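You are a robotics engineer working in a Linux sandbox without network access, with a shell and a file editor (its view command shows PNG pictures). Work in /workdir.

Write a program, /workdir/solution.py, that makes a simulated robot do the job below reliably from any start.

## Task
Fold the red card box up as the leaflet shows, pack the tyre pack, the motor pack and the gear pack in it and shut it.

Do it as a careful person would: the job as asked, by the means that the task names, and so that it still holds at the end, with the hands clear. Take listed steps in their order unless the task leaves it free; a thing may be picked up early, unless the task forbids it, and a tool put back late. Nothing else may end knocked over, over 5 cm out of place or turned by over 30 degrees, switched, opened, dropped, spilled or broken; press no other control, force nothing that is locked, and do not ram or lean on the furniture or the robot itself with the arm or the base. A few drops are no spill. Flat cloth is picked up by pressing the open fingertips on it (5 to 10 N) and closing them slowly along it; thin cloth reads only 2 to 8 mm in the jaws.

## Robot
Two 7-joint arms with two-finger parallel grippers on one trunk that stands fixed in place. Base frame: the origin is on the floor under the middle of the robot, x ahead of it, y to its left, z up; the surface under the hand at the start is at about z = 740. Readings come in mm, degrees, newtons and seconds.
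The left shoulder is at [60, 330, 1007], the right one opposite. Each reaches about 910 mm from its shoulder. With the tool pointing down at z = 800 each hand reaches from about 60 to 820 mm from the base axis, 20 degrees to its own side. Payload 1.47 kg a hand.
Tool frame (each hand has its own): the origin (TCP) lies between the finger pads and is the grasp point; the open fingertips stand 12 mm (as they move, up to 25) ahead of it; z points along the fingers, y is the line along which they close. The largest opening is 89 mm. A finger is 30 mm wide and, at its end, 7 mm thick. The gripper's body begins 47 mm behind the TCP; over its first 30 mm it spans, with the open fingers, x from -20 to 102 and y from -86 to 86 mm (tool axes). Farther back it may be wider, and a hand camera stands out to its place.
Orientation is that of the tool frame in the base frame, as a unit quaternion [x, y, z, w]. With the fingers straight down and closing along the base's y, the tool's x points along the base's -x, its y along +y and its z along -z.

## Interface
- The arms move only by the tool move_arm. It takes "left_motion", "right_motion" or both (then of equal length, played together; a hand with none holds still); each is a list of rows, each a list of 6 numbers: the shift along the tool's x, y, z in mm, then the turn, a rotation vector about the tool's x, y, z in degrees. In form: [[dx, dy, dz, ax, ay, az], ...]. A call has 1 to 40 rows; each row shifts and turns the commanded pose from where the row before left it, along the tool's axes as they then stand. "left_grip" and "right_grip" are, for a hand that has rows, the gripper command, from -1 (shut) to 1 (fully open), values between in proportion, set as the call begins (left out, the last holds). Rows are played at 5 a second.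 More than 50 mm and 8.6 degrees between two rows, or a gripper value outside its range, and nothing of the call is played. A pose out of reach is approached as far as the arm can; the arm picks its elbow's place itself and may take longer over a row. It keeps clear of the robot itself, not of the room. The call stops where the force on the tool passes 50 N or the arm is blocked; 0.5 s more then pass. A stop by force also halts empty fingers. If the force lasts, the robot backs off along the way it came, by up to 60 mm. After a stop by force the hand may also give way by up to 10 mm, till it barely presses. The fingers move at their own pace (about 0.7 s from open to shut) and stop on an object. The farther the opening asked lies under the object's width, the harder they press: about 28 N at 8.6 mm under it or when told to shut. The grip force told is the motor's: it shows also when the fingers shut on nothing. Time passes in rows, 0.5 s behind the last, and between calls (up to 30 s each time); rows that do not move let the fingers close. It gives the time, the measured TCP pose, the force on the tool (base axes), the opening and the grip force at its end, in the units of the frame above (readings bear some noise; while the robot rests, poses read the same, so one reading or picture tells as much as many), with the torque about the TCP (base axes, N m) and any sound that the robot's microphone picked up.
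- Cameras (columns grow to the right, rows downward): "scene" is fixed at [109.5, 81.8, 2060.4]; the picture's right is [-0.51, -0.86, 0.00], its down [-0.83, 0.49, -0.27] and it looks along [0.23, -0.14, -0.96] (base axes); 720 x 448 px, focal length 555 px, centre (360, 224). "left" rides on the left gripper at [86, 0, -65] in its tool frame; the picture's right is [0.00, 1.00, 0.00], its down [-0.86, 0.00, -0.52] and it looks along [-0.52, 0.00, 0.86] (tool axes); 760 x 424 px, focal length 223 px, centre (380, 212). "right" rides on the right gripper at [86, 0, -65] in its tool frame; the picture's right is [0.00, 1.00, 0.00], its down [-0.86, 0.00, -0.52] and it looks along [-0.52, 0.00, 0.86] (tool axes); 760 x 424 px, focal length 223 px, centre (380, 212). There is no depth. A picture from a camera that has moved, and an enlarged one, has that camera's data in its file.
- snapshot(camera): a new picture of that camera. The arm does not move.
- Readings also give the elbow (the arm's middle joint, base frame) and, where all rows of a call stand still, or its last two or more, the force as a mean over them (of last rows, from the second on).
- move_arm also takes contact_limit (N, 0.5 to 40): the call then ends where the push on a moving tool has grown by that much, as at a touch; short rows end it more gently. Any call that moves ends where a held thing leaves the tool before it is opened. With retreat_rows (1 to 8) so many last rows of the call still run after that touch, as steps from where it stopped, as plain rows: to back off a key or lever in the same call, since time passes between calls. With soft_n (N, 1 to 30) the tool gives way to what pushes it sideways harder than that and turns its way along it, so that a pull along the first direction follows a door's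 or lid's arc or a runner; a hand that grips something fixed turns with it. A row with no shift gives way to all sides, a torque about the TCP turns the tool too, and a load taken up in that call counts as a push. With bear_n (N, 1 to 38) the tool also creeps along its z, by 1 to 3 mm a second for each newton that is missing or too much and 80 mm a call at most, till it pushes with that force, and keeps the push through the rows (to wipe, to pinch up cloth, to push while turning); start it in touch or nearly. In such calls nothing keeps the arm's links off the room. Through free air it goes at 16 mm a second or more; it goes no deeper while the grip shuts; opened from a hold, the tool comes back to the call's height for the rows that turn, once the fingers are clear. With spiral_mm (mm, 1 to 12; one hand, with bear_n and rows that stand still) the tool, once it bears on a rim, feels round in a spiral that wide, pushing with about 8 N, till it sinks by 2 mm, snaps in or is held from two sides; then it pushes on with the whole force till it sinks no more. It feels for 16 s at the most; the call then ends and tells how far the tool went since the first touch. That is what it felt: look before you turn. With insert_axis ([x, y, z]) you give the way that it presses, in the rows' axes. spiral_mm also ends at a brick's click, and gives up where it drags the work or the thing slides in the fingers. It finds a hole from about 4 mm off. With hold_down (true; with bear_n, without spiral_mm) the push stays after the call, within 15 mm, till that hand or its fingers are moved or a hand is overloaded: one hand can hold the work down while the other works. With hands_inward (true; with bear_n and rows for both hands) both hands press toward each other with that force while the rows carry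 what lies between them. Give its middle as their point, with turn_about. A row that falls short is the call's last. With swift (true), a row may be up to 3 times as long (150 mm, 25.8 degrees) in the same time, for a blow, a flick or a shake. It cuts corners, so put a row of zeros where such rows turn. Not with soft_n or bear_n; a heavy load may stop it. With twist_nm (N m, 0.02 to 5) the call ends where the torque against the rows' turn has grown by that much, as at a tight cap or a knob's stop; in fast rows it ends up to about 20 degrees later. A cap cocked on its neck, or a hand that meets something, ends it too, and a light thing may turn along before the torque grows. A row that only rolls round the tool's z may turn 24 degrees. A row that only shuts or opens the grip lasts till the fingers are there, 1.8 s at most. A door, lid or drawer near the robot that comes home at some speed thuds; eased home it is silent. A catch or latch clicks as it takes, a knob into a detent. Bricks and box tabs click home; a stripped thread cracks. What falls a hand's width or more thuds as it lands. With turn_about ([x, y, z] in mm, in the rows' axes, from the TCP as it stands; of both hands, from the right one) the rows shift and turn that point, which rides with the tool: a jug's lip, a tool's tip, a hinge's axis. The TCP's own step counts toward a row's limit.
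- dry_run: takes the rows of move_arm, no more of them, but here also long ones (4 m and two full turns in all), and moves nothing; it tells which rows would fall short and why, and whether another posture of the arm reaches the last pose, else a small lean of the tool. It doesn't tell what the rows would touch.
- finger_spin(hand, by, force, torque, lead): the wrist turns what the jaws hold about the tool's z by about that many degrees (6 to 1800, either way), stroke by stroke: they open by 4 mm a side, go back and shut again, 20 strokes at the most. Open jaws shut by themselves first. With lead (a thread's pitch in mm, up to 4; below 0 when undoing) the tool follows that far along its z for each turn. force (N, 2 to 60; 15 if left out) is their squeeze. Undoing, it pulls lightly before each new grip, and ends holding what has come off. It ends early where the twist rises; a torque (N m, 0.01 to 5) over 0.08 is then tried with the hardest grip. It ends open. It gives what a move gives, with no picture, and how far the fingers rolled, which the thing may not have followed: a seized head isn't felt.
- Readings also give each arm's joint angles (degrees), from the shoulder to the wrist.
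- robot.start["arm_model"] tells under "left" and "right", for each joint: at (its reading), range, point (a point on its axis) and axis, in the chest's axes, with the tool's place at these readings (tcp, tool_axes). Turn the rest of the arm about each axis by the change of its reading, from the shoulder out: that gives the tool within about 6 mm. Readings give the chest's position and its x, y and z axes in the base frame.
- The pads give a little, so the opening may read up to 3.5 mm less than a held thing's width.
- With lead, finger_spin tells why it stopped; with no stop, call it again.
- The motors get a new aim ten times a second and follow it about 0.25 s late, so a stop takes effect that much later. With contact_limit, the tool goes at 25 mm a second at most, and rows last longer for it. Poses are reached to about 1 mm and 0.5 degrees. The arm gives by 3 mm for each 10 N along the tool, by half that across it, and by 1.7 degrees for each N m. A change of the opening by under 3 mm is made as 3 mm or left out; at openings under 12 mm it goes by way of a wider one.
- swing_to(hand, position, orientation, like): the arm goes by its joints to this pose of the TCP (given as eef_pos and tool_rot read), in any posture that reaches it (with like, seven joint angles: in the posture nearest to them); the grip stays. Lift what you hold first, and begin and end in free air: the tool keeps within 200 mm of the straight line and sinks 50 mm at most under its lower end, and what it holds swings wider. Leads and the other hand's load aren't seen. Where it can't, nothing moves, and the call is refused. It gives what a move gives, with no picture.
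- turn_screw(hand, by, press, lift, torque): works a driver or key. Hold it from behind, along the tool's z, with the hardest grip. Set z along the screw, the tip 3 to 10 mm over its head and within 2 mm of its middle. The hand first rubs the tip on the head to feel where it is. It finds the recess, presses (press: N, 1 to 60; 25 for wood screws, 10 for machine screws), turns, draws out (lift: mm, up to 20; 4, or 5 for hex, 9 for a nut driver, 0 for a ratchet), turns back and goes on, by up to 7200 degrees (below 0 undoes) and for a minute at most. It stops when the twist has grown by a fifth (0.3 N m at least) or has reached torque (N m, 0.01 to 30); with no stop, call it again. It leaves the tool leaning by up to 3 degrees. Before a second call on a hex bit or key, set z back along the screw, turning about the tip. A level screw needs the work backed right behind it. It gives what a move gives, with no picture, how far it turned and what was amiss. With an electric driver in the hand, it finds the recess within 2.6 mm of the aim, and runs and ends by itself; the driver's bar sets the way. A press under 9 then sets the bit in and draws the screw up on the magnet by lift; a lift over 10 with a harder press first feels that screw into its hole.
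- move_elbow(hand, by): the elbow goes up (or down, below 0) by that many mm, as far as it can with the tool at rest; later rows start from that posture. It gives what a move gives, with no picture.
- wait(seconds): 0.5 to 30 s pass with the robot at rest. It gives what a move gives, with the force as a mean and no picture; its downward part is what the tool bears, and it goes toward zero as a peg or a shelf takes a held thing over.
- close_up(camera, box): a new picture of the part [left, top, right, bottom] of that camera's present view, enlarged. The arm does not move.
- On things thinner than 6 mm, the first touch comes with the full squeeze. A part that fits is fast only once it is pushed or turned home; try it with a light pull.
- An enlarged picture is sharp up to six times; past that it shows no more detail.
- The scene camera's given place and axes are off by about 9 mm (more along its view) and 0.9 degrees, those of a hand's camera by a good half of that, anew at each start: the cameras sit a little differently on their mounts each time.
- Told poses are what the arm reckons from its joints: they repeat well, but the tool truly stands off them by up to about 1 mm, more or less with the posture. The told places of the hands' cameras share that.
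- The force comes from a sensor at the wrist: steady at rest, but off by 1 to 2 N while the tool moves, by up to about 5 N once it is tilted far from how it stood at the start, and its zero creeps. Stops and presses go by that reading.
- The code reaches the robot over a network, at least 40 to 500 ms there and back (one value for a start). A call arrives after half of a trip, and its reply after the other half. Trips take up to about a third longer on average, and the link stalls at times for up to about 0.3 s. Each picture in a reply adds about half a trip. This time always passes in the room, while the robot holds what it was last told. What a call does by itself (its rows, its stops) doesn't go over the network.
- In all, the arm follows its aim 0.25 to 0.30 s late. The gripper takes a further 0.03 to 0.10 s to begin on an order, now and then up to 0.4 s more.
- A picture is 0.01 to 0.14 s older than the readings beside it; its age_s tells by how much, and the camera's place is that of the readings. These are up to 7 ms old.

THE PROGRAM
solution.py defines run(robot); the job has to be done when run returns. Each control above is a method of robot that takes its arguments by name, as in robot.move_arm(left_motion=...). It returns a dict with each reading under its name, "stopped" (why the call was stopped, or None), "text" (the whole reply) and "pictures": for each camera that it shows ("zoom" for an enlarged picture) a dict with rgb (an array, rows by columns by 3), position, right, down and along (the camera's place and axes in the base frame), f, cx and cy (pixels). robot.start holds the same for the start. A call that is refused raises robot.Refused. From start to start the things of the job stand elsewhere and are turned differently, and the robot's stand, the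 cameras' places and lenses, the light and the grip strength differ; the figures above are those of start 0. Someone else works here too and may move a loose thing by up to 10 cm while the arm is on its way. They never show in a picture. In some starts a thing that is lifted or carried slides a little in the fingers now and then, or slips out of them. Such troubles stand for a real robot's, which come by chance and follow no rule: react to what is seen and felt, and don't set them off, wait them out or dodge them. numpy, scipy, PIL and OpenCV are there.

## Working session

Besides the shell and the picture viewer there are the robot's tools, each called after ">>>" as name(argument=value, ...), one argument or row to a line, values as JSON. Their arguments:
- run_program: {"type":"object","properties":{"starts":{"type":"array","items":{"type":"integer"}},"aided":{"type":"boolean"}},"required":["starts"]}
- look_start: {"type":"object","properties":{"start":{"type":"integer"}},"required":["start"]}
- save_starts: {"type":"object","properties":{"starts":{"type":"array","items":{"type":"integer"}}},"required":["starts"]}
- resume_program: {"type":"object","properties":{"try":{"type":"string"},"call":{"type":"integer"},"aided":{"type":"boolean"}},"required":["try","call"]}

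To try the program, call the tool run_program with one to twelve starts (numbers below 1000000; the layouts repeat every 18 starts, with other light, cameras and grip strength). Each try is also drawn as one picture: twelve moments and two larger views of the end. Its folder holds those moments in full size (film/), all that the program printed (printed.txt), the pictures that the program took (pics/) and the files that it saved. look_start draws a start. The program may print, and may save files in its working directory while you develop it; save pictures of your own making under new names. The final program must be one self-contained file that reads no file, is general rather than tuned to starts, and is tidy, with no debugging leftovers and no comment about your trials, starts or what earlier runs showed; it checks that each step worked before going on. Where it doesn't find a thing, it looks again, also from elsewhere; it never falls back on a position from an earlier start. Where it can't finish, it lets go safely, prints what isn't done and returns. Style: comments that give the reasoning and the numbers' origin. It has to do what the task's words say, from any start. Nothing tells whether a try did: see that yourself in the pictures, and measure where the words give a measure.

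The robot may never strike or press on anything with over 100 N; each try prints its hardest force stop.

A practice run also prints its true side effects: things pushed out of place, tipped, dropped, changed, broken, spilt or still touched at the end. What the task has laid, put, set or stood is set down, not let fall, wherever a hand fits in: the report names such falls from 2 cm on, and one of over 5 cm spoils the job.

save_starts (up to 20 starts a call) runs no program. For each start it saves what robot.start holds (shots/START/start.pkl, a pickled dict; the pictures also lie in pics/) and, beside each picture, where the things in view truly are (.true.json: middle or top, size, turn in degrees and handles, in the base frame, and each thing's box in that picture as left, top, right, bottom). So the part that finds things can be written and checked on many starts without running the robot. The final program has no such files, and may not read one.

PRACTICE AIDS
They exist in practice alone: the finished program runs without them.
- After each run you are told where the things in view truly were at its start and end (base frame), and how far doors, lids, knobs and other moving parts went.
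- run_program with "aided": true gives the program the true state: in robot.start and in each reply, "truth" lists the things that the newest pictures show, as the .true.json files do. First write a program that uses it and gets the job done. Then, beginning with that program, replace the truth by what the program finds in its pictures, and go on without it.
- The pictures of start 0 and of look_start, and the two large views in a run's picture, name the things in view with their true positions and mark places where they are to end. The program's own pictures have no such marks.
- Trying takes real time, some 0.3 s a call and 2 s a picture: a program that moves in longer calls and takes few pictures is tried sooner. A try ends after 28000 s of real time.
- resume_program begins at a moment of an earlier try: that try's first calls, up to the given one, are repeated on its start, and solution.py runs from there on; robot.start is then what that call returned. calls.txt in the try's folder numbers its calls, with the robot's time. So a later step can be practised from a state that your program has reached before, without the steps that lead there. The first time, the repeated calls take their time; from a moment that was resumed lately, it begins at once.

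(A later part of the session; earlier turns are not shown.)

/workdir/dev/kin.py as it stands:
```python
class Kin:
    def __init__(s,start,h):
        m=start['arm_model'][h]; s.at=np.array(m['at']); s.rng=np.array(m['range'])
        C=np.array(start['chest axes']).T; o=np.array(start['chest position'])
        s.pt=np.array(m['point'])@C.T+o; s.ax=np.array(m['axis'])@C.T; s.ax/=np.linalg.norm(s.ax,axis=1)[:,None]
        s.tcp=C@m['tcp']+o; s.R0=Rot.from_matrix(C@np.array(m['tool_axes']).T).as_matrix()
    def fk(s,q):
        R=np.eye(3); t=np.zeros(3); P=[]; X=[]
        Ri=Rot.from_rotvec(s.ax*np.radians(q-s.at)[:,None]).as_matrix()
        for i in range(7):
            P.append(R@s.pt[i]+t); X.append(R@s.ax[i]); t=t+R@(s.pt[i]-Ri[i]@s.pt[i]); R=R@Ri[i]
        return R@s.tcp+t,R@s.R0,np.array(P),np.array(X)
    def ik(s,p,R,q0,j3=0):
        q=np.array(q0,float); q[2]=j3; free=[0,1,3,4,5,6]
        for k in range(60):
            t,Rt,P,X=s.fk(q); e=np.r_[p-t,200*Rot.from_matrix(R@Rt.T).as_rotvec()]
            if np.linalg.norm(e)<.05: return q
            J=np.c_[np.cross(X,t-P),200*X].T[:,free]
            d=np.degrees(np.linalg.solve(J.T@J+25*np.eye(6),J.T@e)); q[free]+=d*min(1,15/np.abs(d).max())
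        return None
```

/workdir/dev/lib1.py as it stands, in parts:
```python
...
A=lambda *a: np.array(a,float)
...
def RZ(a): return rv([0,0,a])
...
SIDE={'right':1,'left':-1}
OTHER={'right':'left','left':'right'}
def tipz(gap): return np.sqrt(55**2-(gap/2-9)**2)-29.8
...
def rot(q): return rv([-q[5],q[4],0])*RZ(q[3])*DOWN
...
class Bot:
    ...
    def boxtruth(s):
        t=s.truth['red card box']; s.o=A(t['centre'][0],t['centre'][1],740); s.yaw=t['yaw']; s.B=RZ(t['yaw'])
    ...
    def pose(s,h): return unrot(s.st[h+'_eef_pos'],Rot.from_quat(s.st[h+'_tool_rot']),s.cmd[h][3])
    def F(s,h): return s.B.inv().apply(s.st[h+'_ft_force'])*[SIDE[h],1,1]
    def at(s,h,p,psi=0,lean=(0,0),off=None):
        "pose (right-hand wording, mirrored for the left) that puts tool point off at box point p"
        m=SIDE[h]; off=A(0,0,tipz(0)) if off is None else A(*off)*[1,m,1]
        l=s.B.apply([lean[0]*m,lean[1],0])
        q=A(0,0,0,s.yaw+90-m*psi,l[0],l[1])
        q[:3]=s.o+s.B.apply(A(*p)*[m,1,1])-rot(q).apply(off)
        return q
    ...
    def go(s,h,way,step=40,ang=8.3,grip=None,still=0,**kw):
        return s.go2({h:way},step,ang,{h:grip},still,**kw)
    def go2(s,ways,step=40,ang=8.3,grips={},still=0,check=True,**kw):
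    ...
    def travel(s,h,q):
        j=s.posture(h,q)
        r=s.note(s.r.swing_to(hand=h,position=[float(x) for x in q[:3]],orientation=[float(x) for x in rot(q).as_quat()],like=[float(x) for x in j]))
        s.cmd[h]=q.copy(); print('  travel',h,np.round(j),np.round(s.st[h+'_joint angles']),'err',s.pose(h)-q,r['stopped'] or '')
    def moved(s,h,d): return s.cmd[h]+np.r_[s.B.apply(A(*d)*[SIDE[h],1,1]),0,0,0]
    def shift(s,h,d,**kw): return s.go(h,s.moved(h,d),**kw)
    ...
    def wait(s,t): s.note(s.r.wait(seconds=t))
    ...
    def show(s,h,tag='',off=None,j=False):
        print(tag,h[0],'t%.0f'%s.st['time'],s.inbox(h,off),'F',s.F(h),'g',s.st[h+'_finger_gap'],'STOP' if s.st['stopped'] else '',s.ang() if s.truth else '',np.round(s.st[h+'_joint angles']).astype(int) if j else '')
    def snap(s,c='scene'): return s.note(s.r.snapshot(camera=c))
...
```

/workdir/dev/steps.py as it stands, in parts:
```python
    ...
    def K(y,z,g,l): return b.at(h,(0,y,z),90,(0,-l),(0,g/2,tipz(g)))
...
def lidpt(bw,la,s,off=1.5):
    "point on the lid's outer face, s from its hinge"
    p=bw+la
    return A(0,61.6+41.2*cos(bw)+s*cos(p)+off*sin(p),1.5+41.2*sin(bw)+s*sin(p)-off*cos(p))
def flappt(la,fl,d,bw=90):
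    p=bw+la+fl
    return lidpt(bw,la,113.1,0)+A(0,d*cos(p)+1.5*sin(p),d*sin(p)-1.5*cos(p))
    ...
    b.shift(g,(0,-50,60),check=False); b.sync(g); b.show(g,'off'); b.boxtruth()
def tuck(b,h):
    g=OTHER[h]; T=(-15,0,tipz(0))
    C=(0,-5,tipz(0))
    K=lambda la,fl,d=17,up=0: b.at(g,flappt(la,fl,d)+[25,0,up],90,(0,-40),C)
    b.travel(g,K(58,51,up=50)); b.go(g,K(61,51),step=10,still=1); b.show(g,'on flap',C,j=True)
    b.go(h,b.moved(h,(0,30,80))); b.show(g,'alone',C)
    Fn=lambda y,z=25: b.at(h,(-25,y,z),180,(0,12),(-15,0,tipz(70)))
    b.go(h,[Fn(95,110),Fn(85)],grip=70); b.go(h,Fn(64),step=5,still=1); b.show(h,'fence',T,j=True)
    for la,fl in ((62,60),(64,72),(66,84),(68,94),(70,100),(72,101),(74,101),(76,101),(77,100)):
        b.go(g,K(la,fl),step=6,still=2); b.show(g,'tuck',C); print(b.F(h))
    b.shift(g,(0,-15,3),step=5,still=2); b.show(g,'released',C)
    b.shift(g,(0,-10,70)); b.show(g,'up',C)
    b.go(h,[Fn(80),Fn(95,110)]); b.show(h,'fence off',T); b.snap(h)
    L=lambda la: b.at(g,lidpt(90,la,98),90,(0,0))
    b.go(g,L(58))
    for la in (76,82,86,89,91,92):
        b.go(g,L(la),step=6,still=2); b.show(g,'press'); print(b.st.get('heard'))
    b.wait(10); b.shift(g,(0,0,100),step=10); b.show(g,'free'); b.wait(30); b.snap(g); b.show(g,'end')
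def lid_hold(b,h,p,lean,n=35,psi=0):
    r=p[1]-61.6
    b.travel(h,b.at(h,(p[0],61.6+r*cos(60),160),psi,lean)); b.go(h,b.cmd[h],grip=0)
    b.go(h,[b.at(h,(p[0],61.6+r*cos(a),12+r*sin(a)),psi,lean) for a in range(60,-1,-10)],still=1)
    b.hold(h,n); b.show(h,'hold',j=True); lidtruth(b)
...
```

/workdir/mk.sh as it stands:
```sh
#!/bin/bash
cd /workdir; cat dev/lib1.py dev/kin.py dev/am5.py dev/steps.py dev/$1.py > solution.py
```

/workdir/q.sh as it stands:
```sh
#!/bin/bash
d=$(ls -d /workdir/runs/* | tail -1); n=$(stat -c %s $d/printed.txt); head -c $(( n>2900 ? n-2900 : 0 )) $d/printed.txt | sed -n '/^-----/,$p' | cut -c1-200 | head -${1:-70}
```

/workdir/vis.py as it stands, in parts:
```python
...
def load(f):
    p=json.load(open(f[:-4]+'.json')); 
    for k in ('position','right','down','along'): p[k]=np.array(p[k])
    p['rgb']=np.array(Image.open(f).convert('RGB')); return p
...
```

>>> resume_program(
  try="023_start5",
  call=167,
  aided=true,
)

```text
start 5: the program ran to its end; ended at 733 s after 96 calls; force stops 0; side effects: none; picture: runs/030_start5/film.png
truly, at the start (base frame, mm): red card box middle [422.0, 102.0, 741.0], turned -90.0 degrees; tyre pack middle [435.0, -186.0, 751.0], turned -72.0 degrees; red card box inside top [424.0, 102.0, 743.0], turned -90.0 degrees; motor pack middle [506.0, 319.0, 752.0], turned 82.0 degrees; gear pack middle [587.0, 300.0, 750.0], turned -127.0 degrees; red card box right side middle [421.0, -5.0, 741.0], turned to 0.0 degrees (shut 90.0, open 0.0); red card box right back ear middle [503.0, -5.0, 741.0], turned to 0.0 degrees (shut 90.0, open 0.0); red card box right front ear middle [337.0, -4.0, 741.0], turned to -0.0 degrees (shut 90.0, open 0.0); red card box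 right lid wing middle [583.0, 4.0, 741.0], turned to 0.0 degrees (shut 90.0, open 0.0); red card box back wall middle [504.0, 102.0, 741.0], turned to -0.0 degrees (shut 90.0, open 0.0); red card box front wall middle [340.0, 103.0, 741.0], turned to -0.0 degrees (shut 90.0, open 0.0); red card box lid middle [581.0, 101.0, 741.0], turned to -0.0 degrees (shut 90.0, open 0.0); scrap tray middle [520.0, 450.0, 751.0], turned -93.0 degrees; red card box wall top middle [316.0, 103.0, 741.0], turned to -0.0 degrees (shut 90.0, open 0.0); red thumb nut middle [540.0, 587.0, 791.0], turned -90.0 degrees; red card box inner wall middle [292.0, 103.0, 741.0], turned to -0.0 degrees (shut 90.0, open 0.0)
truly, at the end (base frame, mm): red card box middle [378.0, 96.0, 741.0], turned -89.0 degrees; tyre pack middle [435.0, -186.0, 751.0], turned -72.0 degrees; red card box inside top [380.0, 96.0, 743.0], turned -89.0 degrees; motor pack middle [506.0, 319.0, 752.0], turned 82.0 degrees; gear pack middle [587.0, 300.0, 750.0], turned -127.0 degrees; red card box lid middle [462.0, 97.0, 829.0], turned to 44.5 degrees (shut 90.0, open 0.0); red card box lid flap middle [445.0, 97.0, 895.0], turned to 50.0 degrees (shut 90.0, open 0.0); red card box right lid wing middle [448.0, 16.0, 831.0], turned to 95.6 degrees (shut 90.0, open 0.0); red card box back wall middle [453.0, 97.0, 757.0], turned to 49.6 degrees (shut 90.0, open 0.0); red card box left lid wing middle [446.0, 177.0, 831.0], turned to 95.4 degrees (shut 90.0, open 0.0); red card box wall top middle [320.0, 95.0, 783.0], turned to 80.7 degrees (shut 90.0, open 0.0); red card box right back ear middle [439.0, 33.0, 762.0], turned to 86.3 degrees (shut 90.0, open 0.0); red card box inner wall middle [323.0, 95.0,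 763.0], turned to 98.2 degrees (shut 90.0, open 0.0); red card box front wall middle [316.0, 95.0, 762.0], turned to 89.3 degrees (shut 90.0, open 0.0); red card box left back ear middle [437.0, 160.0, 762.0], turned to 86.3 degrees (shut 90.0, open 0.0); red card box left front ear middle [319.0, 156.0, 762.0], turned to 89.5 degrees (shut 90.0, open 0.0)
truly, parts that move: red card box right side turns from 90 (shut) to 0 (open) degrees: 0 at the start, 0 to 90.4 on the way, 89.8 at the end; red card box right back ear turns from 90 (shut) to 0 (open) degrees: 0 at the start, 0 to 89.9 on the way, 86.3 at the end; red card box right front ear turns from 90 (shut) to 0 (open) degrees: -0 at the start, -0 to -0 on the way, -0 at the end; red card box right lid wing turns from 90 (shut) to 0 (open) degrees: 0 at the start, 0 to 161.1 on the way, 95.6 at the end; red card box back wall turns from 90 (shut) to 0 (open) degrees: -0 at the start, -0 to 90.6 on the way, 49.6 at the end; red card box front wall turns from 90 (shut) to 0 (open) degrees: -0 at the start, -0 to 90.2 on the way, 89.3 at the end; red card box lid turns from 90 (shut) to 0 (open) degrees: -0 at the start, -0.2 to 78.7 on the way, 44.5 at the end; red card box wall top turns from 90 (shut) to 0 (open) degrees: -0 at the start, -0 to 80.7 on the way, 80.7 at the end
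0  Lid=50 box 401 96 -89  
[ 2.2 -1.6 11.1]
lid l t640 [34.7 -9.3 88.4] F [-0.1  1.8  0.9] g 0.0  Lid=58 box 401 96 -89  
[ 1.9 -1.5 11.2]
off r t643 [  29.8 -113.6   95.7] F [0.1 0.2 0. ] g 0.0   box 399 96 -89  
  travel right [ 67.   1.   0. 134. -58.  44.  19.] [ 61.   0.   6. 134. -58.  44.  19.] err [-0.1 -0.   0.  -0.1 -0.   0. ] 
on flap r t648 [ 24.9 -53.7  93.4] F [-0.4 -0.8  2.1] g 0.0  LidFl=54 box 400 96 -89  [ 60   8   6 134 -67  41  30]
alone r t649 [ 25.1 -53.6  93.3] F [-0.  -0.3  1.7] g 0.0   box 400 96 -89  
fence l t654 [-25.5  63.1  18.5] F [-0.2  0.8 -0.1] g 70.0   box 400 96 -89  [ 25  28   5 112   5  51  27]
tuck r t655 [ 25.  -53.9  88.8] F [-0.2 -0.8  2.2] g 0.0  Lid=60 LidFl=59 box 400 96 -89  
[ 0.2  1.1 -0.2]
tuck r t657 [ 24.8 -53.7  82.2] F [-1.  -2.   2.1] g 0.0  bW=89 Lid=64 LidFl=66 box 400 96 -89  
[ 0.2  2.7 -0.8]
tuck r t659 [ 24.7 -52.8  76.3] F [ 0.2 -3.6  2.7] g 0.0  bW=84 Lid=72 box 399 97 -89  
[-0.1  4.2 -1.8]
tuck r t660 [ 25.  -52.6  70.3] F [-0.4 -5.1  3.7] g 0.0  Lid=74 LidFl=75 box 400 96 -89  
[-0.3  4.9 -2.2]
tuck r t662 [ 24.1 -52.2  66.1] F [ 0.4 -6.3  3.6] g 0.0  LidFl=80 box 401 97 -89  
[ 0.8  6.  -2.8]
tuck r t664 [ 24.  -53.3  62.5] F [-0.  -6.7  3.1] g 0.0  Lid=77 box 401 97 -89  
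[ 0.5  6.3 -2.9]
tuck r t665 [ 24.3 -53.2  60. ] F [ 1.4 -6.1  5.5] g 0.0  LidFl=82 box 401 97 -89  
[ 0.3  6.8 -3. ]
tuck r t667 [ 23.6 -53.3  58.6] F [ 2.8 -7.4 11.1] g 0.0   box 401 97 -89  
[ 0.4  6.7 -2.9]
tuck r t668 [ 22.9 -54.1  56.9] F [ 1.9 -7.7 11.7] g 0.0   box 401 97 -89  
[ 0.2  7.  -3. ]
released r t671 [ 25.4 -66.2  55. ] F [ 0.3 -0.   1.5] g 0.0  bW=86 LidFl=60 box 398 96 -89  
up r t672 [ 25.5 -76.4 124.6] F [-0.1 -0.2  0.5] g 0.0  bW=56 LbE=87 Lid=46 LidFl=50 RbE=87 box 378 96 -89  
fence off l t674 [-24.2  93.9 103.3] F [ 0.5  0.7 -0.5] g 70.0  bW=52 box 378 96 -89  
press r t679 [  0.3 -33.   67.8] F [-0.2 -0.2 -0.5] g 0.0  bW=50 box 378 96 -89  
None
press r t681 [  0.3 -35.   58.1] F [-0.4 -0.2 -0.5] g 0.0   box 378 96 -89  
None
press r t683 [  0.4 -35.9  51.5] F [-0.2 -0.1 -0.7] g 0.0   box 378 96 -89  
None
press r t684 [  0.1 -35.7  46.3] F [-0.1 -0.1 -0.6] g 0.0   box 378 96 -89  
None
press r t686 [  0.1 -36.7  43.3] F [ 0.   0.  -0.8] g 0.0   box 378 96 -89  
None
press r t687 [  0.3 -36.8  41.1] F [-0.2 -0.2 -0.6] g 0.0   box 378 96 -89  
None
free r t701 [  0.3 -36.2 140.8] F [ 0.2 -0.  -0.4] g 0.0   box 378 96 -89  
end r t732 [  0.2 -36.4 141.3] F [ 0.4 -0.1 -0.5] g 0.0   box 378 96 -89
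```

```bash
cd /workdir; ./q.sh
```

```text
-----
  travel right [ 63.  -2.   0. 132. -31.  43.  84.] [ 67.  -2.  -4. 132. -32.  44.  84.] err [-0.4 -0.1  0.1  0.3 -0.   0. ] 
hold r t622 [ 29.4 -63.1  42.1] F [ 3.9 -1.9 12.1] g 0.0   box 401 95 -89  [ 61  13   0 135 -48  28 102]
  travel left [19. 28.  0. 88.  0. 65. 20.] [19. 28.  0. 88. -0. 65. 21.] err [ 0.7 -0.4  0.4  0.1 -0.1 -0.3] 
behind l t626 [ 34.2 214.5  63.5] F [0.5 0.4 0. ] g 0.0   box 401 95 -89  [19 34  0 94 -1 52 21]
wall l t630 [ 35.   77.1 135.7] F 
```

```bash
cd /workdir; python3 - <<'E'
s=open('dev/steps.py').read()
s=s.replace("Fn=lambda y,z=25: b.at(h,(-25,y,z),180,(0,12),(-15,0,tipz(70)))","Fn=lambda y,z=30: b.at(h,(-25,y,z),180,(0,0),(-15,0,tipz(70)))")
s=s.replace("b.go(h,Fn(64),step=5,still=1)","b.go(h,Fn(62),step=5,still=1)")
s=s.replace("""        b.go(g,K(la,fl),step=6,still=2); b.show(g,'tuck',C); print(b.F(h))""","""        q=K(la,fl); b.go(g,q+off,step=6,still=2); b.show(g,'tuck',C); print(b.F(h))
        if la<75: off[:2]+=(q-b.pose(g))[:2]""")
s=s.replace("    for la,fl in ((62,60)","    off=np.zeros(6)\n    for la,fl in ((62,60)")
open('dev/steps.py','w').write(s)
E
cat > dev/e8.py <<'E'
def run(robot):
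    b=Bot(robot); b.boxtruth(); print('-----')
    tuck(b,'left')
E
./mk.sh e8; grep -n " 64[0-9]\.[0-9] s" runs/030_start5/calls.txt
```

```text
233:233 641.2 s move_arm
234:234 642.7 s move_arm
235:235 645.3 s swing_to
236:236 647.8 s move_arm
237:237 649.4 s move_arm
```

```bash
cd /workdir; sed -n 228,236p runs/030_start5/calls.txt
```

```text
228 631.9 s move_arm
229 633.7 s move_arm
230 635.5 s move_arm
231 638.1 s move_arm
232 639.9 s move_arm
233 641.2 s move_arm
234 642.7 s move_arm
235 645.3 s swing_to
236 647.8 s move_arm
```

>>> resume_program(
  try="030_start5",
  call=234,
  aided=true,
)

```text
start 5: the program ran to its end; ended at 734 s after 29 calls; force stops 0; side effects: none; picture: runs/031_start5/film.png
truly, at the start (base frame, mm): red card box middle [422.0, 102.0, 741.0], turned -90.0 degrees; tyre pack middle [435.0, -186.0, 751.0], turned -72.0 degrees; red card box inside top [424.0, 102.0, 743.0], turned -90.0 degrees; motor pack middle [506.0, 319.0, 752.0], turned 82.0 degrees; gear pack middle [587.0, 300.0, 750.0], turned -127.0 degrees; red card box right side middle [421.0, -5.0, 741.0], turned to 0.0 degrees (shut 90.0, open 0.0); red card box right back ear middle [503.0, -5.0, 741.0], turned to 0.0 degrees (shut 90.0, open 0.0); red card box right front ear middle [337.0, -4.0, 741.0], turned to -0.0 degrees (shut 90.0, open 0.0); red card box right lid wing middle [583.0, 4.0, 741.0], turned to 0.0 degrees (shut 90.0, open 0.0); red card box back wall middle [504.0, 102.0, 741.0], turned to -0.0 degrees (shut 90.0, open 0.0); red card box front wall middle [340.0, 103.0, 741.0], turned to -0.0 degrees (shut 90.0, open 0.0); red card box lid middle [581.0, 101.0, 741.0], turned to -0.0 degrees (shut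 90.0, open 0.0); scrap tray middle [520.0, 450.0, 751.0], turned -93.0 degrees; red card box wall top middle [316.0, 103.0, 741.0], turned to -0.0 degrees (shut 90.0, open 0.0); red thumb nut middle [540.0, 587.0, 791.0], turned -90.0 degrees; red card box inner wall middle [292.0, 103.0, 741.0], turned to -0.0 degrees (shut 90.0, open 0.0)
truly, at the end (base frame, mm): red card box middle [375.0, 96.0, 741.0], turned -90.0 degrees; tyre pack middle [435.0, -186.0, 751.0], turned -72.0 degrees; red card box inside top [377.0, 96.0, 743.0], turned -90.0 degrees; motor pack middle [506.0, 319.0, 752.0], turned 82.0 degrees; gear pack middle [587.0, 300.0, 750.0], turned -127.0 degrees; red card box lid middle [456.0, 96.0, 830.0], turned to 44.9 degrees (shut 90.0, open 0.0); red card box lid flap middle [435.0, 96.0, 892.0], turned to 60.5 degrees (shut 90.0, open 0.0); red card box right lid wing middle [441.0, 16.0, 831.0], turned to 96.3 degrees (shut 90.0, open 0.0); red card box back wall middle [450.0, 96.0, 758.0], turned to 51.6 degrees (shut 90.0, open 0.0); red card box wall top middle [317.0, 95.0, 783.0], turned to 80.6 degrees (shut 90.0, open 0.0); red card box left lid wing middle [440.0, 176.0, 831.0], turned to 96.2 degrees (shut 90.0, open 0.0); red card box right back ear middle [435.0, 33.0, 762.0], turned to 86.5 degrees (shut 90.0, open 0.0); red card box inner wall middle [320.0, 95.0, 763.0], turned to 98.2 degrees (shut 90.0, open 0.0); red card box front wall middle [313.0, 95.0, 762.0], turned to 89.3 degrees (shut 90.0, open 0.0); red card box left back ear middle [434.0, 159.0, 762.0], turned to 86.3 degrees (shut 90.0, open 0.0); red card box right side middle [376.0, 9.0, 762.0], turned to 89.8 degrees (shut 90.0, open 0.0)
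truly, parts that move: red card box right side turns from 90 (shut) to 0 (open) degrees: 0 at the start, 0 to 89.8 on the way, 89.8 at the end; red card box right back ear turns from 90 (shut) to 0 (open) degrees: 0 at the start, 0 to 90.1 on the way, 86.5 at the end; red card box right front ear turns from 90 (shut) to 0 (open) degrees: -0 at the start, -0 to -0 on the way, -0 at the end; red card box right lid wing turns from 90 (shut) to 0 (open) degrees: 0 at the start, 0 to 161.1 on the way, 96.3 at the end; red card box back wall turns from 90 (shut) to 0 (open) degrees: -0 at the start, -0 to 90.6 on the way, 51.6 at the end; red card box front wall turns from 90 (shut) to 0 (open) degrees: -0 at the start, -0 to 90.2 on the way, 89.3 at the end; red card box lid turns from 90 (shut) to 0 (open) degrees: -0 at the start, -0.2 to 78.3 on the way, 44.9 at the end; red card box wall top turns from 90 (shut) to 0 (open) degrees: -0 at the start, -0 to 80.6 on the way, 80.6 at the end
-----
  travel right [ 67.   0.   0. 134. -58.  44.  19.] [ 61.   0.   6. 134. -58.  44.  19.] err [ 0.  -0.5  0.   0.   0.   0.1] 
on flap r t648 [ 24.9 -53.6  93.2] F [-0.1 -0.3  1.9] g 0.0  bW=91 fW=89 inW=98 LbE=90 LLidWg=96 LS=90 Lid=59 LidFl=54 RbE=90 RLidWg=96 RS=90 Wtop=81 box 400 96 -89  [ 60   8   6 134 -67  40  30]
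alone r t649 [ 25.  -53.5  93.1] F [-0.1 -0.6  1.9] g 0.0   box 400 96 -89  
fence l t654 [-25.   62.5  23.5] F [-0.2  2.1 -0.3] g 70.0  LidFl=59 box 398 96 -89  [ 28  20   4 124  -2  36  34]
tuck r t656 [ 24.8 -53.3  88.8] F [-0.9 -1.8  2.4] g 0.0  LidFl=68 box 398 96 -89  
[-0.3  2.  -0.1]
tuck r t658 [ 24.8 -54.9  81.6] F [-0.4 -2.9  3.9] g 0.0  Lid=63 LidFl=71 box 399 96 -89  
[-0.3  3.5 -0.5]
tuck r t659 [ 24.4 -53.5  75.9] F [-1.  -5.6  3.2] g 0.0  bW=89 Lid=66 LidFl=82 box 399 97 -89  
[-0.1  5.7 -1.7]
tuck r t661 [ 24.2 -51.3  70.6] F [-0.  -8.3  3.7] g 0.0  Lid=68 LidFl=94 box 400 97 -89  
[-0.2  8.3 -2.2]
tuck r t663 [ 24.4 -50.3  65.7] F [-1.  -9.8  4.1] g 0.0  Lid=71 LidFl=102 box 401 97 -89  
[-0.5  9.7 -3.3]
tuck r t664 [ 24.4 -50.4  62. ] F [ -0.7 -10.2   4. ] g 0.0  Lid=73 LidFl=107 box 402 97 -88  
[-0.6 10.5 -2.9]
tuck r t666 [ 25.2 -50.9  57.6] F [ -1.5 -11.5   4.3] g 0.0  Lid=75 box 403 97 -88  
[-0.5 11.9 -3.4]
tuck r t667 [ 25.  -51.5  54.1] F [ -1.  -11.9   3.6] g 0.0  Lid=77 LidFl=104 box 403 97 -88  
[-0.6 12.3 -3.3]
tuck r t669 [ 24.9 -51.9  52. ] F [ -1.  -12.1   4. ] g 0.0   box 403 97 -88 1 
[-0.4 12.6 -2.6]
released r t671 [ 27.2 -59.6  54.3] F [-1.  -2.2  1.1] g 0.0  bW=87 LidFl=93 box 396 95 -88  
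up r t672 [ 27.1 -68.7 124.6] F [0.  0.3 0.6] g 0.0  bW=62 LbE=87 Lid=49 LidFl=60 RbE=87 box 375 96 -90  
fence off l t674 [-25.1  95.1 103.2] F [ 0.1  0.3 -0.5] g 70.0  bW=52 Lid=45 box 375 96 -90  
press r t680 [  3.6 -36.   70. ] F [ 0.   0.1 -0.4] g 0.0   box 375 96 -90  
None
press r t681 [  3.4 -37.1  59.5] F [ 0.2 -0.  -0.6] g 0.0   box 375 96 -90  
None
press r t683 [  3.  -37.8  53.1] F [-0.1 -0.1 -0.6] g 0.0   box 375 96 -90  
None
press r t685 [  2.7 -37.5  47.7] F [ 0.1 -0.1 -0.4] g 0.0   box 375 96 -90  
None
press r t686 [  2.6 -37.7  44.7] F [ 0.3 -0.  -0.2] g 0.0   box 375 96 -90  
None
press r t688 [  2.9 -36.6  43.1] F [-0.1  0.1 -0.2] g 0.0   box 375 96 -90  
None
free r t702 [  3.3 -45.4 142.8] F [-0.1  0.2 -0.7] g 0.0   box 375 96 -90  
end r t733 [  3.4 -45.5 142.3] F [-0.2  0.3 -0.8] g 0.0   box 375 96 -90
```

```bash
cd /workdir; python3 - <<'E'
s=open('dev/steps.py').read()
i=s.index('def tuck(b'); j=s.index('def lid_hold')
s=s[:i]+'''def tuck(b,h):
    g=OTHER[h]; T=(-15,0,tipz(0))
    C=(-15,0,tipz(0))
    K=lambda la,fl,l,d=15,up=0: b.at(g,flappt(la,fl,d)+[25,0,up],180,(0,-l),C)
    b.travel(g,K(58,51,35,up=50)); b.go(g,K(59,51,35),step=10,still=1); b.show(g,'on flap',C,j=True)
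    b.go(h,b.moved(h,(0,30,80))); b.show(g,'alone',C)
    Fn=lambda y,z=38: b.at(h,(-25,y,z),180,(0,0),(-15,0,tipz(70)))
    b.go(h,[Fn(95,110),Fn(85)],grip=70); b.go(h,Fn(62),step=5,still=1); b.show(h,'fence',T,j=True)
    off=np.zeros(6)
    for la,fl,l in ((62,60,28),(64,72,20),(66,84,15),(68,92,15),(71,98,15),(74,98,15),(77,97,15),(80,96,15),(81,95,15)):
        q=K(la,fl,l); b.go(g,q+off,step=6,still=2); b.show(g,'tuck',C); print(b.F(h))
        if la<75: off[:2]+=.7*(q-b.pose(g))[:2]
    b.shift(g,(0,-10,0),step=3,still=2); b.show(g,'released',C)
    b.shift(g,(0,-12,1),step=5,still=2); b.show(g,'released',C)
    b.shift(g,(0,-10,70)); b.show(g,'up',C)
    b.go(h,[Fn(80),Fn(95,110)]); b.show(h,'fence off',T); b.snap(h)
    L=lambda la: b.at(g,lidpt(90,la,98),180,(0,0))
    b.go(g,L(58))
    for la in (76,82,86,89,91,92):
        b.go(g,L(la),step=6,still=2); b.show(g,'press'); print(b.st.get('heard'))
    b.wait(10); b.shift(g,(0,0,100),step=10); b.show(g,'free'); b.wait(30); b.snap(g); b.show(g,'end')
'''+s[j:]
s=s.replace("    C=(-15,0,tipz(0))\n    K=","    C=(15,0,tipz(0))\n    K=")
open('dev/steps.py','w').write(s)
E
python3 - <<'E'
import pickle
exec(open('/workdir/dev/lib1.py').read()); exec(open('/workdir/dev/kin.py').read())
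s=pickle.load(open('/workdir/shots/5/start.pkl','rb'))
class R: start=s
b=Bot(R); b.o=A(410,0,740); b.yaw=-90; b.B=RZ(-90)
for psi in (0,90,180):
  q=b.at('right',(0,0,0),psi); print(psi,[np.round(b.B.inv().apply(rot(q).apply(v))) for v in np.eye(3)])
E
```

```text
0 [array([-0., -1.,  0.]), array([-1.,  0.,  0.]), array([ 0.,  0., -1.])]
90 [array([-1.,  0.,  0.]), array([0., 1., 0.]), array([ 0.,  0., -1.])]
180 [array([0., 1., 0.]), array([ 1., -0.,  0.]), array([ 0.,  0., -1.])]
```

```bash
cd /workdir; python3 - <<'E'
s=open('dev/steps.py').read()
s=s.replace("    C=(15,0,tipz(0))\n    K=","    C=(-15,0,tipz(0))\n    K=").replace("+[25,0,up],180,(0,-l),C)","+[25,0,up],0,(0,-l),C)").replace("d=15,up=0","d=14,up=0").replace("lidpt(90,la,98),180,(0,0))","lidpt(90,la,98),0,(0,0))")
open('dev/steps.py','w').write(s)
E
./mk.sh e8
```

```text
(no output)
```

>>> resume_program(
  try="030_start5",
  call=234,
  aided=true,
)

```text
start 5: the program ran to its end; ended at 736 s after 30 calls; force stops 0; side effects: none; picture: runs/032_start5/film.png
truly, at the start (base frame, mm): red card box middle [422.0, 102.0, 741.0], turned -90.0 degrees; tyre pack middle [435.0, -186.0, 751.0], turned -72.0 degrees; red card box inside top [424.0, 102.0, 743.0], turned -90.0 degrees; motor pack middle [506.0, 319.0, 752.0], turned 82.0 degrees; gear pack middle [587.0, 300.0, 750.0], turned -127.0 degrees; red card box right side middle [421.0, -5.0, 741.0], turned to 0.0 degrees (shut 90.0, open 0.0); red card box right back ear middle [503.0, -5.0, 741.0], turned to 0.0 degrees (shut 90.0, open 0.0); red card box right front ear middle [337.0, -4.0, 741.0], turned to -0.0 degrees (shut 90.0, open 0.0); red card box right lid wing middle [583.0, 4.0, 741.0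], turned to 0.0 degrees (shut 90.0, open 0.0); red card box back wall middle [504.0, 102.0, 741.0], turned to -0.0 degrees (shut 90.0, open 0.0); red card box front wall middle [340.0, 103.0, 741.0], turned to -0.0 degrees (shut 90.0, open 0.0); red card box lid middle [581.0, 101.0, 741.0], turned to -0.0 degrees (shut 90.0, open 0.0); scrap tray middle [520.0, 450.0, 751.0], turned -93.0 degrees; red card box wall top middle [316.0, 103.0, 741.0], turned to -0.0 degrees (shut 90.0, open 0.0); red thumb nut middle [540.0, 587.0, 791.0], turned -90.0 degrees; red card box inner wall middle [292.0, 103.0, 741.0], turned to -0.0 degrees (shut 90.0, open 0.0)
truly, at the end (base frame, mm): red card box middle [376.0, 96.0, 741.0], turned -90.0 degrees; tyre pack middle [435.0, -186.0, 751.0], turned -72.0 degrees; red card box inside top [377.0, 96.0, 743.0], turned -90.0 degrees; motor pack middle [506.0, 319.0, 752.0], turned 82.0 degrees; gear pack middle [587.0, 300.0, 750.0], turned -127.0 degrees; red card box lid middle [457.0, 97.0, 830.0], turned to 44.8 degrees (shut 90.0, open 0.0); red card box lid flap middle [436.0, 96.0, 894.0], turned to 55.1 degrees (shut 90.0, open 0.0); red card box right lid wing middle [442.0, 16.0, 831.0], turned to 96.3 degrees (shut 90.0, open 0.0); red card box back wall middle [450.0, 97.0, 758.0], turned to 51.5 degrees (shut 90.0, open 0.0); red card box wall top middle [317.0, 96.0, 783.0], turned to 80.9 degrees (shut 90.0, open 0.0); red card box left lid wing middle [441.0, 177.0, 831.0], turned to 96.2 degrees (shut 90.0, open 0.0); red card box right back ear middle [436.0, 33.0, 762.0], turned to 86.5 degrees (shut 90.0, open 0.0); red card box inner wall middle [321.0, 96.0, 763.0], turned to 98.0 degrees (shut 90.0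, open 0.0); red card box front wall middle [314.0, 96.0, 762.0], turned to 89.3 degrees (shut 90.0, open 0.0); red card box left back ear middle [435.0, 160.0, 762.0], turned to 86.3 degrees (shut 90.0, open 0.0); red card box right side middle [376.0, 9.0, 762.0], turned to 89.8 degrees (shut 90.0, open 0.0)
truly, parts that move: red card box right side turns from 90 (shut) to 0 (open) degrees: 0 at the start, 0 to 89.8 on the way, 89.8 at the end; red card box right back ear turns from 90 (shut) to 0 (open) degrees: 0 at the start, 0 to 86.5 on the way, 86.5 at the end; red card box right front ear turns from 90 (shut) to 0 (open) degrees: -0 at the start, -0 to -0 on the way, -0 at the end; red card box right lid wing turns from 90 (shut) to 0 (open) degrees: 0 at the start, 0 to 96.3 on the way, 96.3 at the end; red card box back wall turns from 90 (shut) to 0 (open) degrees: -0 at the start, -0 to 90.6 on the way, 51.5 at the end; red card box front wall turns from 90 (shut) to 0 (open) degrees: -0 at the start, -0 to 89.4 on the way, 89.3 at the end; red card box lid turns from 90 (shut) to 0 (open) degrees: -0 at the start, -0 to 78.4 on the way, 44.8 at the end; red card box wall top turns from 90 (shut) to 0 (open) degrees: -0 at the start, -0 to 80.9 on the way, 80.9 at the end
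-89  [ 28  19   4 124  -2  38  34]
tuck r t657 [ 25.2 -51.1  90.2] F [ 0.3 -2.5  2.2] g 0.0  Lid=60 box 399 97 -89  
[-0.   2.4 -0.6]
tuck r t659 [ 24.9 -51.   84. ] F [-0.3 -2.6  1.6] g 0.0  Lid=62 LidFl=76 box 399 97 -89  
[-0.   2.6 -0.3]
tuck r t660 [ 24.6 -51.4  77.4] F [ 0.7 -4.   2.2] g 0.0  Lid=65 LidFl=81 box 399 97 -89  
[ 0.3  4.  -0.7]
tuck r t662 [ 24.7 -50.5  72.7] F [-0.6 -4.5  2.4] g 0.0  Lid=67 LidFl=88 box 399 97 -89  
[ 0.3  4.3 -1.1]
tuck r t664 [ 24.7 -50.   66. ] F [-0.3 -5.6  1.9] g 0.0  Lid=70 LidFl=93 box 400 97 -89  
[ 0.   5.1 -1.3]
tuck r t665 [ 24.9 -51.1  60.7] F [-0.3 -5.3  1.8] g 0.0  Lid=73 box 400 97 -89  
[ 0.2  5.1 -1.2]
tuck r t667 [ 24.  -51.7  55.1] F [ 0.  -5.6  3.3] g 0.0  LidFl=95 box 400 97 -89  
[ 0.5  5.5 -1. ]
tuck r t668 [ 24.7 -52.1  47.6] F [-0.5 -4.3  0.9] g 0.0  Lid=76 LidFl=98 box 400 97 -89  
[-0.1  4.4 -0.3]
tuck r t670 [ 24.7 -52.2  46.3] F [-1.1 -3.6  0.7] g 0.0   box 400 96 -89  
[-0.4  4.  -0.5]
released r t672 [ 25.3 -59.9  46.1] F [-0.  -0.4  0.3] g 0.0  bW=85 Lid=78 LidFl=87 box 394 96 -89  
released r t674 [ 25.  -72.2  47.1] F [-0.1  0.1 -0.2] g 0.0  bW=62 Lid=49 LidFl=55 box 377 96 -89  
up r t676 [ 25.7 -82.4 117. ] F [ 0.3 -0.6 -0.3] g 0.0   box 376 96 -90  
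fence off l t678 [-25.4  95.5 103.9] F [0.6 0.1 0.4] g 70.0  bW=52 Lid=45 box 376 96 -90  
  !! off right 16 [49.6, 15.4, 5.7, 115.9, -4.9, 47.4, -122.6]
  !! off right 15 [50.1, 17.1, 6.1, 119.0, -5.9, 42.6, -120.7]
press r t682 [  4.9 -45.9  69.7] F [-0.3  0.1 -0.3] g 0.0   box 376 96 -90  
None
  !! off right 14 [50.2, 18.1, 6.1, 119.5, -6.2, 41.1, -120.3]
press r t684 [  4.9 -47.3  59.8] F [ 0.   0.  -0.2] g 0.0   box 376 96 -90  
None
  !! off right 14 [50.2, 18.9, 6.1, 119.8, -6.5, 40.2, -120.1]
press r t686 [  4.4 -47.9  53.1] F [ 0.1 -0.1 -0.7] g 0.0   box 376 96 -90  
None
  !! off right 14 [50.2, 19.4, 6.1, 120.0, -6.6, 39.4, -119.9]
press r t687 [  4.6 -48.4  47.9] F [-0.2 -0.2 -0.5] g 0.0   box 376 96 -90  
None
  !! off right 14 [50.2, 19.8, 6.1, 120.0, -6.8, 39.0, -119.8]
press r t689 [  4.3 -48.2  44.6] F [-0.1 -0.1 -0.3] g 0.0   box 376 96 -90  
None
  !! off right 14 [50.2, 20.1, 6.1, 120.1, -6.8, 38.7, -119.7]
press r t691 [  4.4 -48.1  42.6] F [-0.3  0.1 -0.4] g 0.0   box 376 96 -90  
None
  !! off right 18 [48.9, 9.8, 8.2, 115.5, -4.5, 53.3, -121.4]
free r t704 [  4.5 -52.3 143.4] F [-0.2  0.  -0.6] g 0.0   box 376 96 -90  
end r t735 [  4.6 -52.2 142.9] F [-0.1  0.1 -0.6] g 0.0  inW=98 LbE=86 RbE=86 box 376 96 -90
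```

```bash
cd /workdir; python3 - <<'E'
s=open('dev/steps.py').read()
i=s.index('def tuck(b'); j=s.index('def lid_hold')
s=s[:i]+'''def tuck(b,h):
    g=OTHER[h]; T=(-15,0,tipz(0)); G=24
    C=(0,-G/2,tipz(G)); D=(0,G/2,tipz(G))
    K=lambda la,fl,l=43,d=18,up=0: b.at(g,flappt(la,fl,d)+[25,0,up],90,(0,-l),C)
    b.travel(g,K(58,51,up=50)); b.go(g,K(58,51,up=20),grip=G,still=2); b.go(g,K(59,51),step=10,still=1); b.show(g,'on flap',C,j=True)
    b.go(h,b.moved(h,(0,30,80))); b.show(g,'alone',C)
    Fn=lambda y,z=38: b.at(h,(-25,y,z),180,(0,0),(-15,0,tipz(70)))
    b.go(h,[Fn(95,110),Fn(85)],grip=70); b.go(h,Fn(62),step=5,still=1); b.show(h,'fence',T,j=True)
    off=np.zeros(6)
    for la,fl in ((62,60),(64,72),(66,84),(68,94),(70,102),(73,103),(75,103),(77,102)):
        q=K(la,fl); b.go(g,q+off,step=6,still=2); b.show(g,'tuck',C); print(b.F(h))
        if la<72: off[:3]+=.7*(q-b.pose(g))[:3]
    L=lambda la,l: b.at(g,lidpt(90,la,98)+[25,0,0],90,(0,-l),D)
    for la,l in ((78,33),(80,23),(83,13),(86,3),(89,-7),(91,-10),(92,-10)):
        b.go(g,L(la,l),step=6,still=2); b.show(g,'press',D); print(b.st.get('heard'))
    b.go(h,[Fn(80),Fn(95,110)]); b.show(h,'fence off',T)
    b.wait(10); b.shift(g,(0,0,100),step=10); b.show(g,'free'); b.wait(30); b.snap(g); b.show(g,'end')
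'''+s[j:]
open('dev/steps.py','w').write(s)
E
./mk.sh e8
```

```text
(no output)
```

>>> resume_program(
  try="030_start5",
  call=234,
  aided=true,
)

```text
start 5: the program crashed; ended at 694 s after 24 calls; force stops 0; side effects: none; picture: runs/033_start5/film.png
truly, at the start (base frame, mm): red card box middle [422.0, 102.0, 741.0], turned -90.0 degrees; tyre pack middle [435.0, -186.0, 751.0], turned -72.0 degrees; red card box inside top [424.0, 102.0, 743.0], turned -90.0 degrees; motor pack middle [506.0, 319.0, 752.0], turned 82.0 degrees; gear pack middle [587.0, 300.0, 750.0], turned -127.0 degrees; red card box right side middle [421.0, -5.0, 741.0], turned to 0.0 degrees (shut 90.0, open 0.0); red card box right back ear middle [503.0, -5.0, 741.0], turned to 0.0 degrees (shut 90.0, open 0.0); red card box right front ear middle [337.0, -4.0, 741.0], turned to -0.0 degrees (shut 90.0, open 0.0); red card box right lid wing middle [583.0, 4.0, 741.0], turned to 0.0 degrees (shut 90.0, open 0.0); red card box back wall middle [504.0, 102.0, 741.0], turned to -0.0 degrees (shut 90.0, open 0.0); red card box front wall middle [340.0, 103.0, 741.0], turned to -0.0 degrees (shut 90.0, open 0.0); red card box lid middle [581.0, 101.0, 741.0], turned to -0.0 degrees (shut 90.0, open 0.0); scrap tray middle [520.0, 450.0, 751.0], turned -93.0 degrees; red card box wall top middle [316.0, 103.0, 741.0], turned to -0.0 degrees (shut 90.0, open 0.0); red thumb nut middle [540.0, 587.0, 791.0], turned -90.0 degrees; red card box inner wall middle [292.0, 103.0, 741.0], turned to -0.0 degrees (shut 90.0, open 0.0)
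truly, at the end (base frame, mm): red card box middle [393.0, 96.0, 741.0], turned -89.0 degrees; tyre pack middle [435.0, -186.0, 751.0], turned -72.0 degrees; red card box inside top [395.0, 96.0, 743.0], turned -89.0 degrees; motor pack middle [506.0, 319.0, 752.0], turned 82.0 degrees; red card box back wall middle [456.0, 97.0, 762.0], turned to 86.4 degrees (shut 90.0, open 0.0); red card box wall top middle [334.0, 95.0, 783.0], turned to 80.7 degrees (shut 90.0, open 0.0); red card box lid middle [401.0, 96.0, 788.0], turned to 88.3 degrees (shut 90.0, open 0.0); red card box lid flap middle [343.0, 95.0, 777.0], turned to 89.4 degrees (shut 90.0, open 0.0); red card box left back ear middle [450.0, 161.0, 762.0], turned to 89.2 degrees (shut 90.0, open 0.0); red card box inner wall middle [338.0, 95.0, 763.0], turned to 98.2 degrees (shut 90.0, open 0.0); red card box front wall middle [331.0, 95.0, 762.0], turned to 89.3 degrees (shut 90.0, open 0.0); red card box right lid wing middle [398.0, 16.0, 773.0], turned to 95.6 degrees (shut 90.0, open 0.0); red card box right side middle [395.0, 10.0, 762.0], turned to 89.7 degrees (shut 90.0, open 0.0); red card box left lid wing middle [395.0, 177.0, 773.0], turned to 95.5 degrees (shut 90.0, open 0.0); red card box left side middle [391.0, 183.0, 762.0], turned to 89.5 degrees (shut 90.0, open 0.0); leaflet middle [854.0, 87.0, 873.0], turned -90.0 degrees
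truly, parts that move: red card box right side turns from 90 (shut) to 0 (open) degrees: 0 at the start, 0 to 89.8 on the way, 89.7 at the end; red card box right back ear turns from 90 (shut) to 0 (open) degrees: 0 at the start, 0 to 0 on the way, 0 at the end; red card box right front ear turns from 90 (shut) to 0 (open) degrees: -0 at the start, -0 to -0 on the way, -0 at the end; red card box right lid wing turns from 90 (shut) to 0 (open) degrees: 0 at the start, 0 to 96.3 on the way, 95.6 at the end; red card box back wall turns from 90 (shut) to 0 (open) degrees: -0 at the start, -0 to 90.6 on the way, 86.4 at the end; red card box front wall turns from 90 (shut) to 0 (open) degrees: -0 at the start, -0 to 89.4 on the way, 89.3 at the end; red card box lid turns from 90 (shut) to 0 (open) degrees: -0 at the start, -0 to 88.3 on the way, 88.3 at the end; red card box wall top turns from 90 (shut) to 0 (open) degrees: -0 at the start, -0 to 80.7 on the way, 80.7 at the end

[-0.   1.1  0.4]
tuck r t658 [ 25.  -54.2  81. ] F [-0.8 -1.9  2.6] g 24.0  Lid=63 LidFl=72 box 398 97 -89  
[0.7 2.6 0. ]
tuck r t660 [ 24.7 -52.2  73.9] F [-0.2 -2.4  2.1] g 24.0  Lid=66 LidFl=84 box 399 97 -89  
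[ 0.6  3.  -0.1]
tuck r t662 [ 24.8 -50.8  68.9] F [-0.3 -4.1  2.8] g 24.4  Lid=68 LidFl=90 box 399 97 -89  
[ 0.4  3.7 -0.4]
tuck r t663 [ 24.6 -49.7  63.6] F [ 0.  -4.3  2.9] g 24.4  Lid=70 LidFl=96 box 399 97 -89  
[ 0.8  4.1 -0.6]
tuck r t665 [ 24.9 -49.4  57.3] F [-0.4 -4.5  2.7] g 24.4  Lid=73 LidFl=99 box 399 97 -89  
[ 0.3  5.3 -0.9]
tuck r t666 [ 24.9 -49.6  53.8] F [ 0.1 -4.3  2.3] g 24.4  Lid=75 box 399 97 -89  
[ 0.4  4.7 -0.7]
tuck r t668 [ 24.9 -50.4  49.7] F [-0.1 -4.4  2. ] g 24.4  Lid=77 box 399 97 -89  
[ 0.3  4.5 -0.6]
press r t670 [ 25.6 -33.5  65.8] F [ 0.2 -0.3  2. ] g 24.4  bW=86 Lid=80 LidFl=92 box 395 96 -89  
None
press r t671 [ 24.6 -34.4  62.9] F [ 1.1 -0.3  2.3] g 24.0  Lid=82 box 394 96 -89  
None
press r t673 [ 25.1 -35.7  56.7] F [0.4 0.3 0.8] g 24.0  Lid=86 LidFl=90 box 393 96 -89  
None
press r t674 [ 24.9 -36.3  54. ] F [ 0.2 -0.7  0.4] g 24.0   box 393 96 -89  
None
press r t676 [ 25. -36.  54.] F [-0.2 -0.6  0. ] g 24.0   box 393 96 -89  
None
press r t677 [ 25. -36.  54.] F [-0.3 -0.4  0.1] g 24.0   box 393 96 -89  
None
press r t679 [ 25.5 -35.2  52. ] F [-0.2 -0.6  0.4] g 24.0  Lid=88 box 393 96 -89  
None
fence off l t680 [-25.2  95.1 103.6] F [0.8 0.5 0.1] g 70.0   box 393 96 -89  
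  !! off right 35 [39.2, 2.8, 20.0, 124.6, -8.7, 49.5, -26.3]
Traceback (most recent call last):
  File "solution.py", line 356, in run
    tuck(b,'left')
    ~~~~^^^^^^^^^^
  File "solution.py", line 340, in tuck
    b.wait(10); b.shift(g,(0,0,100),step=10); b.show(g,'free'); b.wait(30); b.snap(g); b.show(g,'end')
                ~~~~~~~^^^^^^^^^^^^^^^^^^^^^
  File "solution.py", line 106, in shift
    def shift(s,h,d,**kw): return s.go(h,s.moved(h,d),**kw)
                                  ~~~~^^^^^^^^^^^^^^^^^^^^^
  File "solution.py", line 62, in go
    return s.go2({h:way},step,ang,{h:grip},still,**kw)
           ~~~~~^^^^^^^^^^^^^^^^^^^^^^^^^^^^^^^^^^^^^^
  File "solution.py", line 90, in go2
    if e>25 and check: raise RuntimeError('off')
                       ^^^^^^^^^^^^^^^^^^^^^^^^^
RuntimeError: off
```

```bash
cd /workdir; cat > dev/e9.py <<'E'
def stroke(b,d,turn,n,lean,step,gap=0):
    b.boxtruth(); c=b.o+b.B.apply([0,40,0]); y0=b.yaw
    def P(h,t,z):
        a=turn*(t-.5); m=SIDE[h]; u=RZ(a).apply([0,-m,0])
        q=A(0,0,0,a-m*180,lean*u[0],lean*u[1]); q[:3]=c+t*A(*d,0)+70*u+[0,0,z]-rot(q).apply([0,5*m*(lean>0),tipz(0)]); return q
    b.go2({h:[P(h,0,40),P(h,0,8)] for h in SIDE},grips={h:gap for h in SIDE},still=1)
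    z={}
    for h in SIDE:
        b.shift(h,(0,0,-12),step=2,contact_limit=2); z[h]=b.pose(h)[2]-P(h,0,0)[2]
    off={h:rot(P(h,0,0)).apply([0,0,1]) for h in SIDE}
    def dz(h,t):
        k=rot(P(h,t,0)).apply([0,0,1]); f=A(0,0,-n); return np.r_[k*(k@f)/6.5+(f-k*(k@f))/1.5,0,0,0]
    b.go2({h:P(h,0,z[h])+dz(h,0) for h in SIDE},still=2); f0=[b.F(h) for h in SIDE]
    b.go2({h:[P(h,t,z[h])+dz(h,t) for t in np.linspace(0,1,9)[1:]] for h in SIDE},step=step,still=2); f1=[b.F(h) for h in SIDE]
    b.go2({h:P(h,1,40) for h in SIDE}); b.boxtruth()
    print(d,turn,n,lean,step,'->',(b.o+b.B.apply([0,40,0])-c)[:2],round(b.yaw-y0),'z',[round(v,1) for v in z.values()],f0,f1)
def run(robot):
    b=Bot(robot)
    for h in SIDE: b.travel(h,b.at(h,(110,40,160),180,(15,0)))
    stroke(b,(0,-50),0,6,15,8)
    stroke(b,(0,0),40,6,15,8)
    stroke(b,(0,0),-40,15,15,8)
    stroke(b,(50,0),0,3,15,20)
    stroke(b,(0,0),40,3,15,20)
    stroke(b,(-50,0),-40,6,30,8)
    stroke(b,(40,0),30,6,15,2)
E
./mk.sh e9
```

```text
(no output)
```

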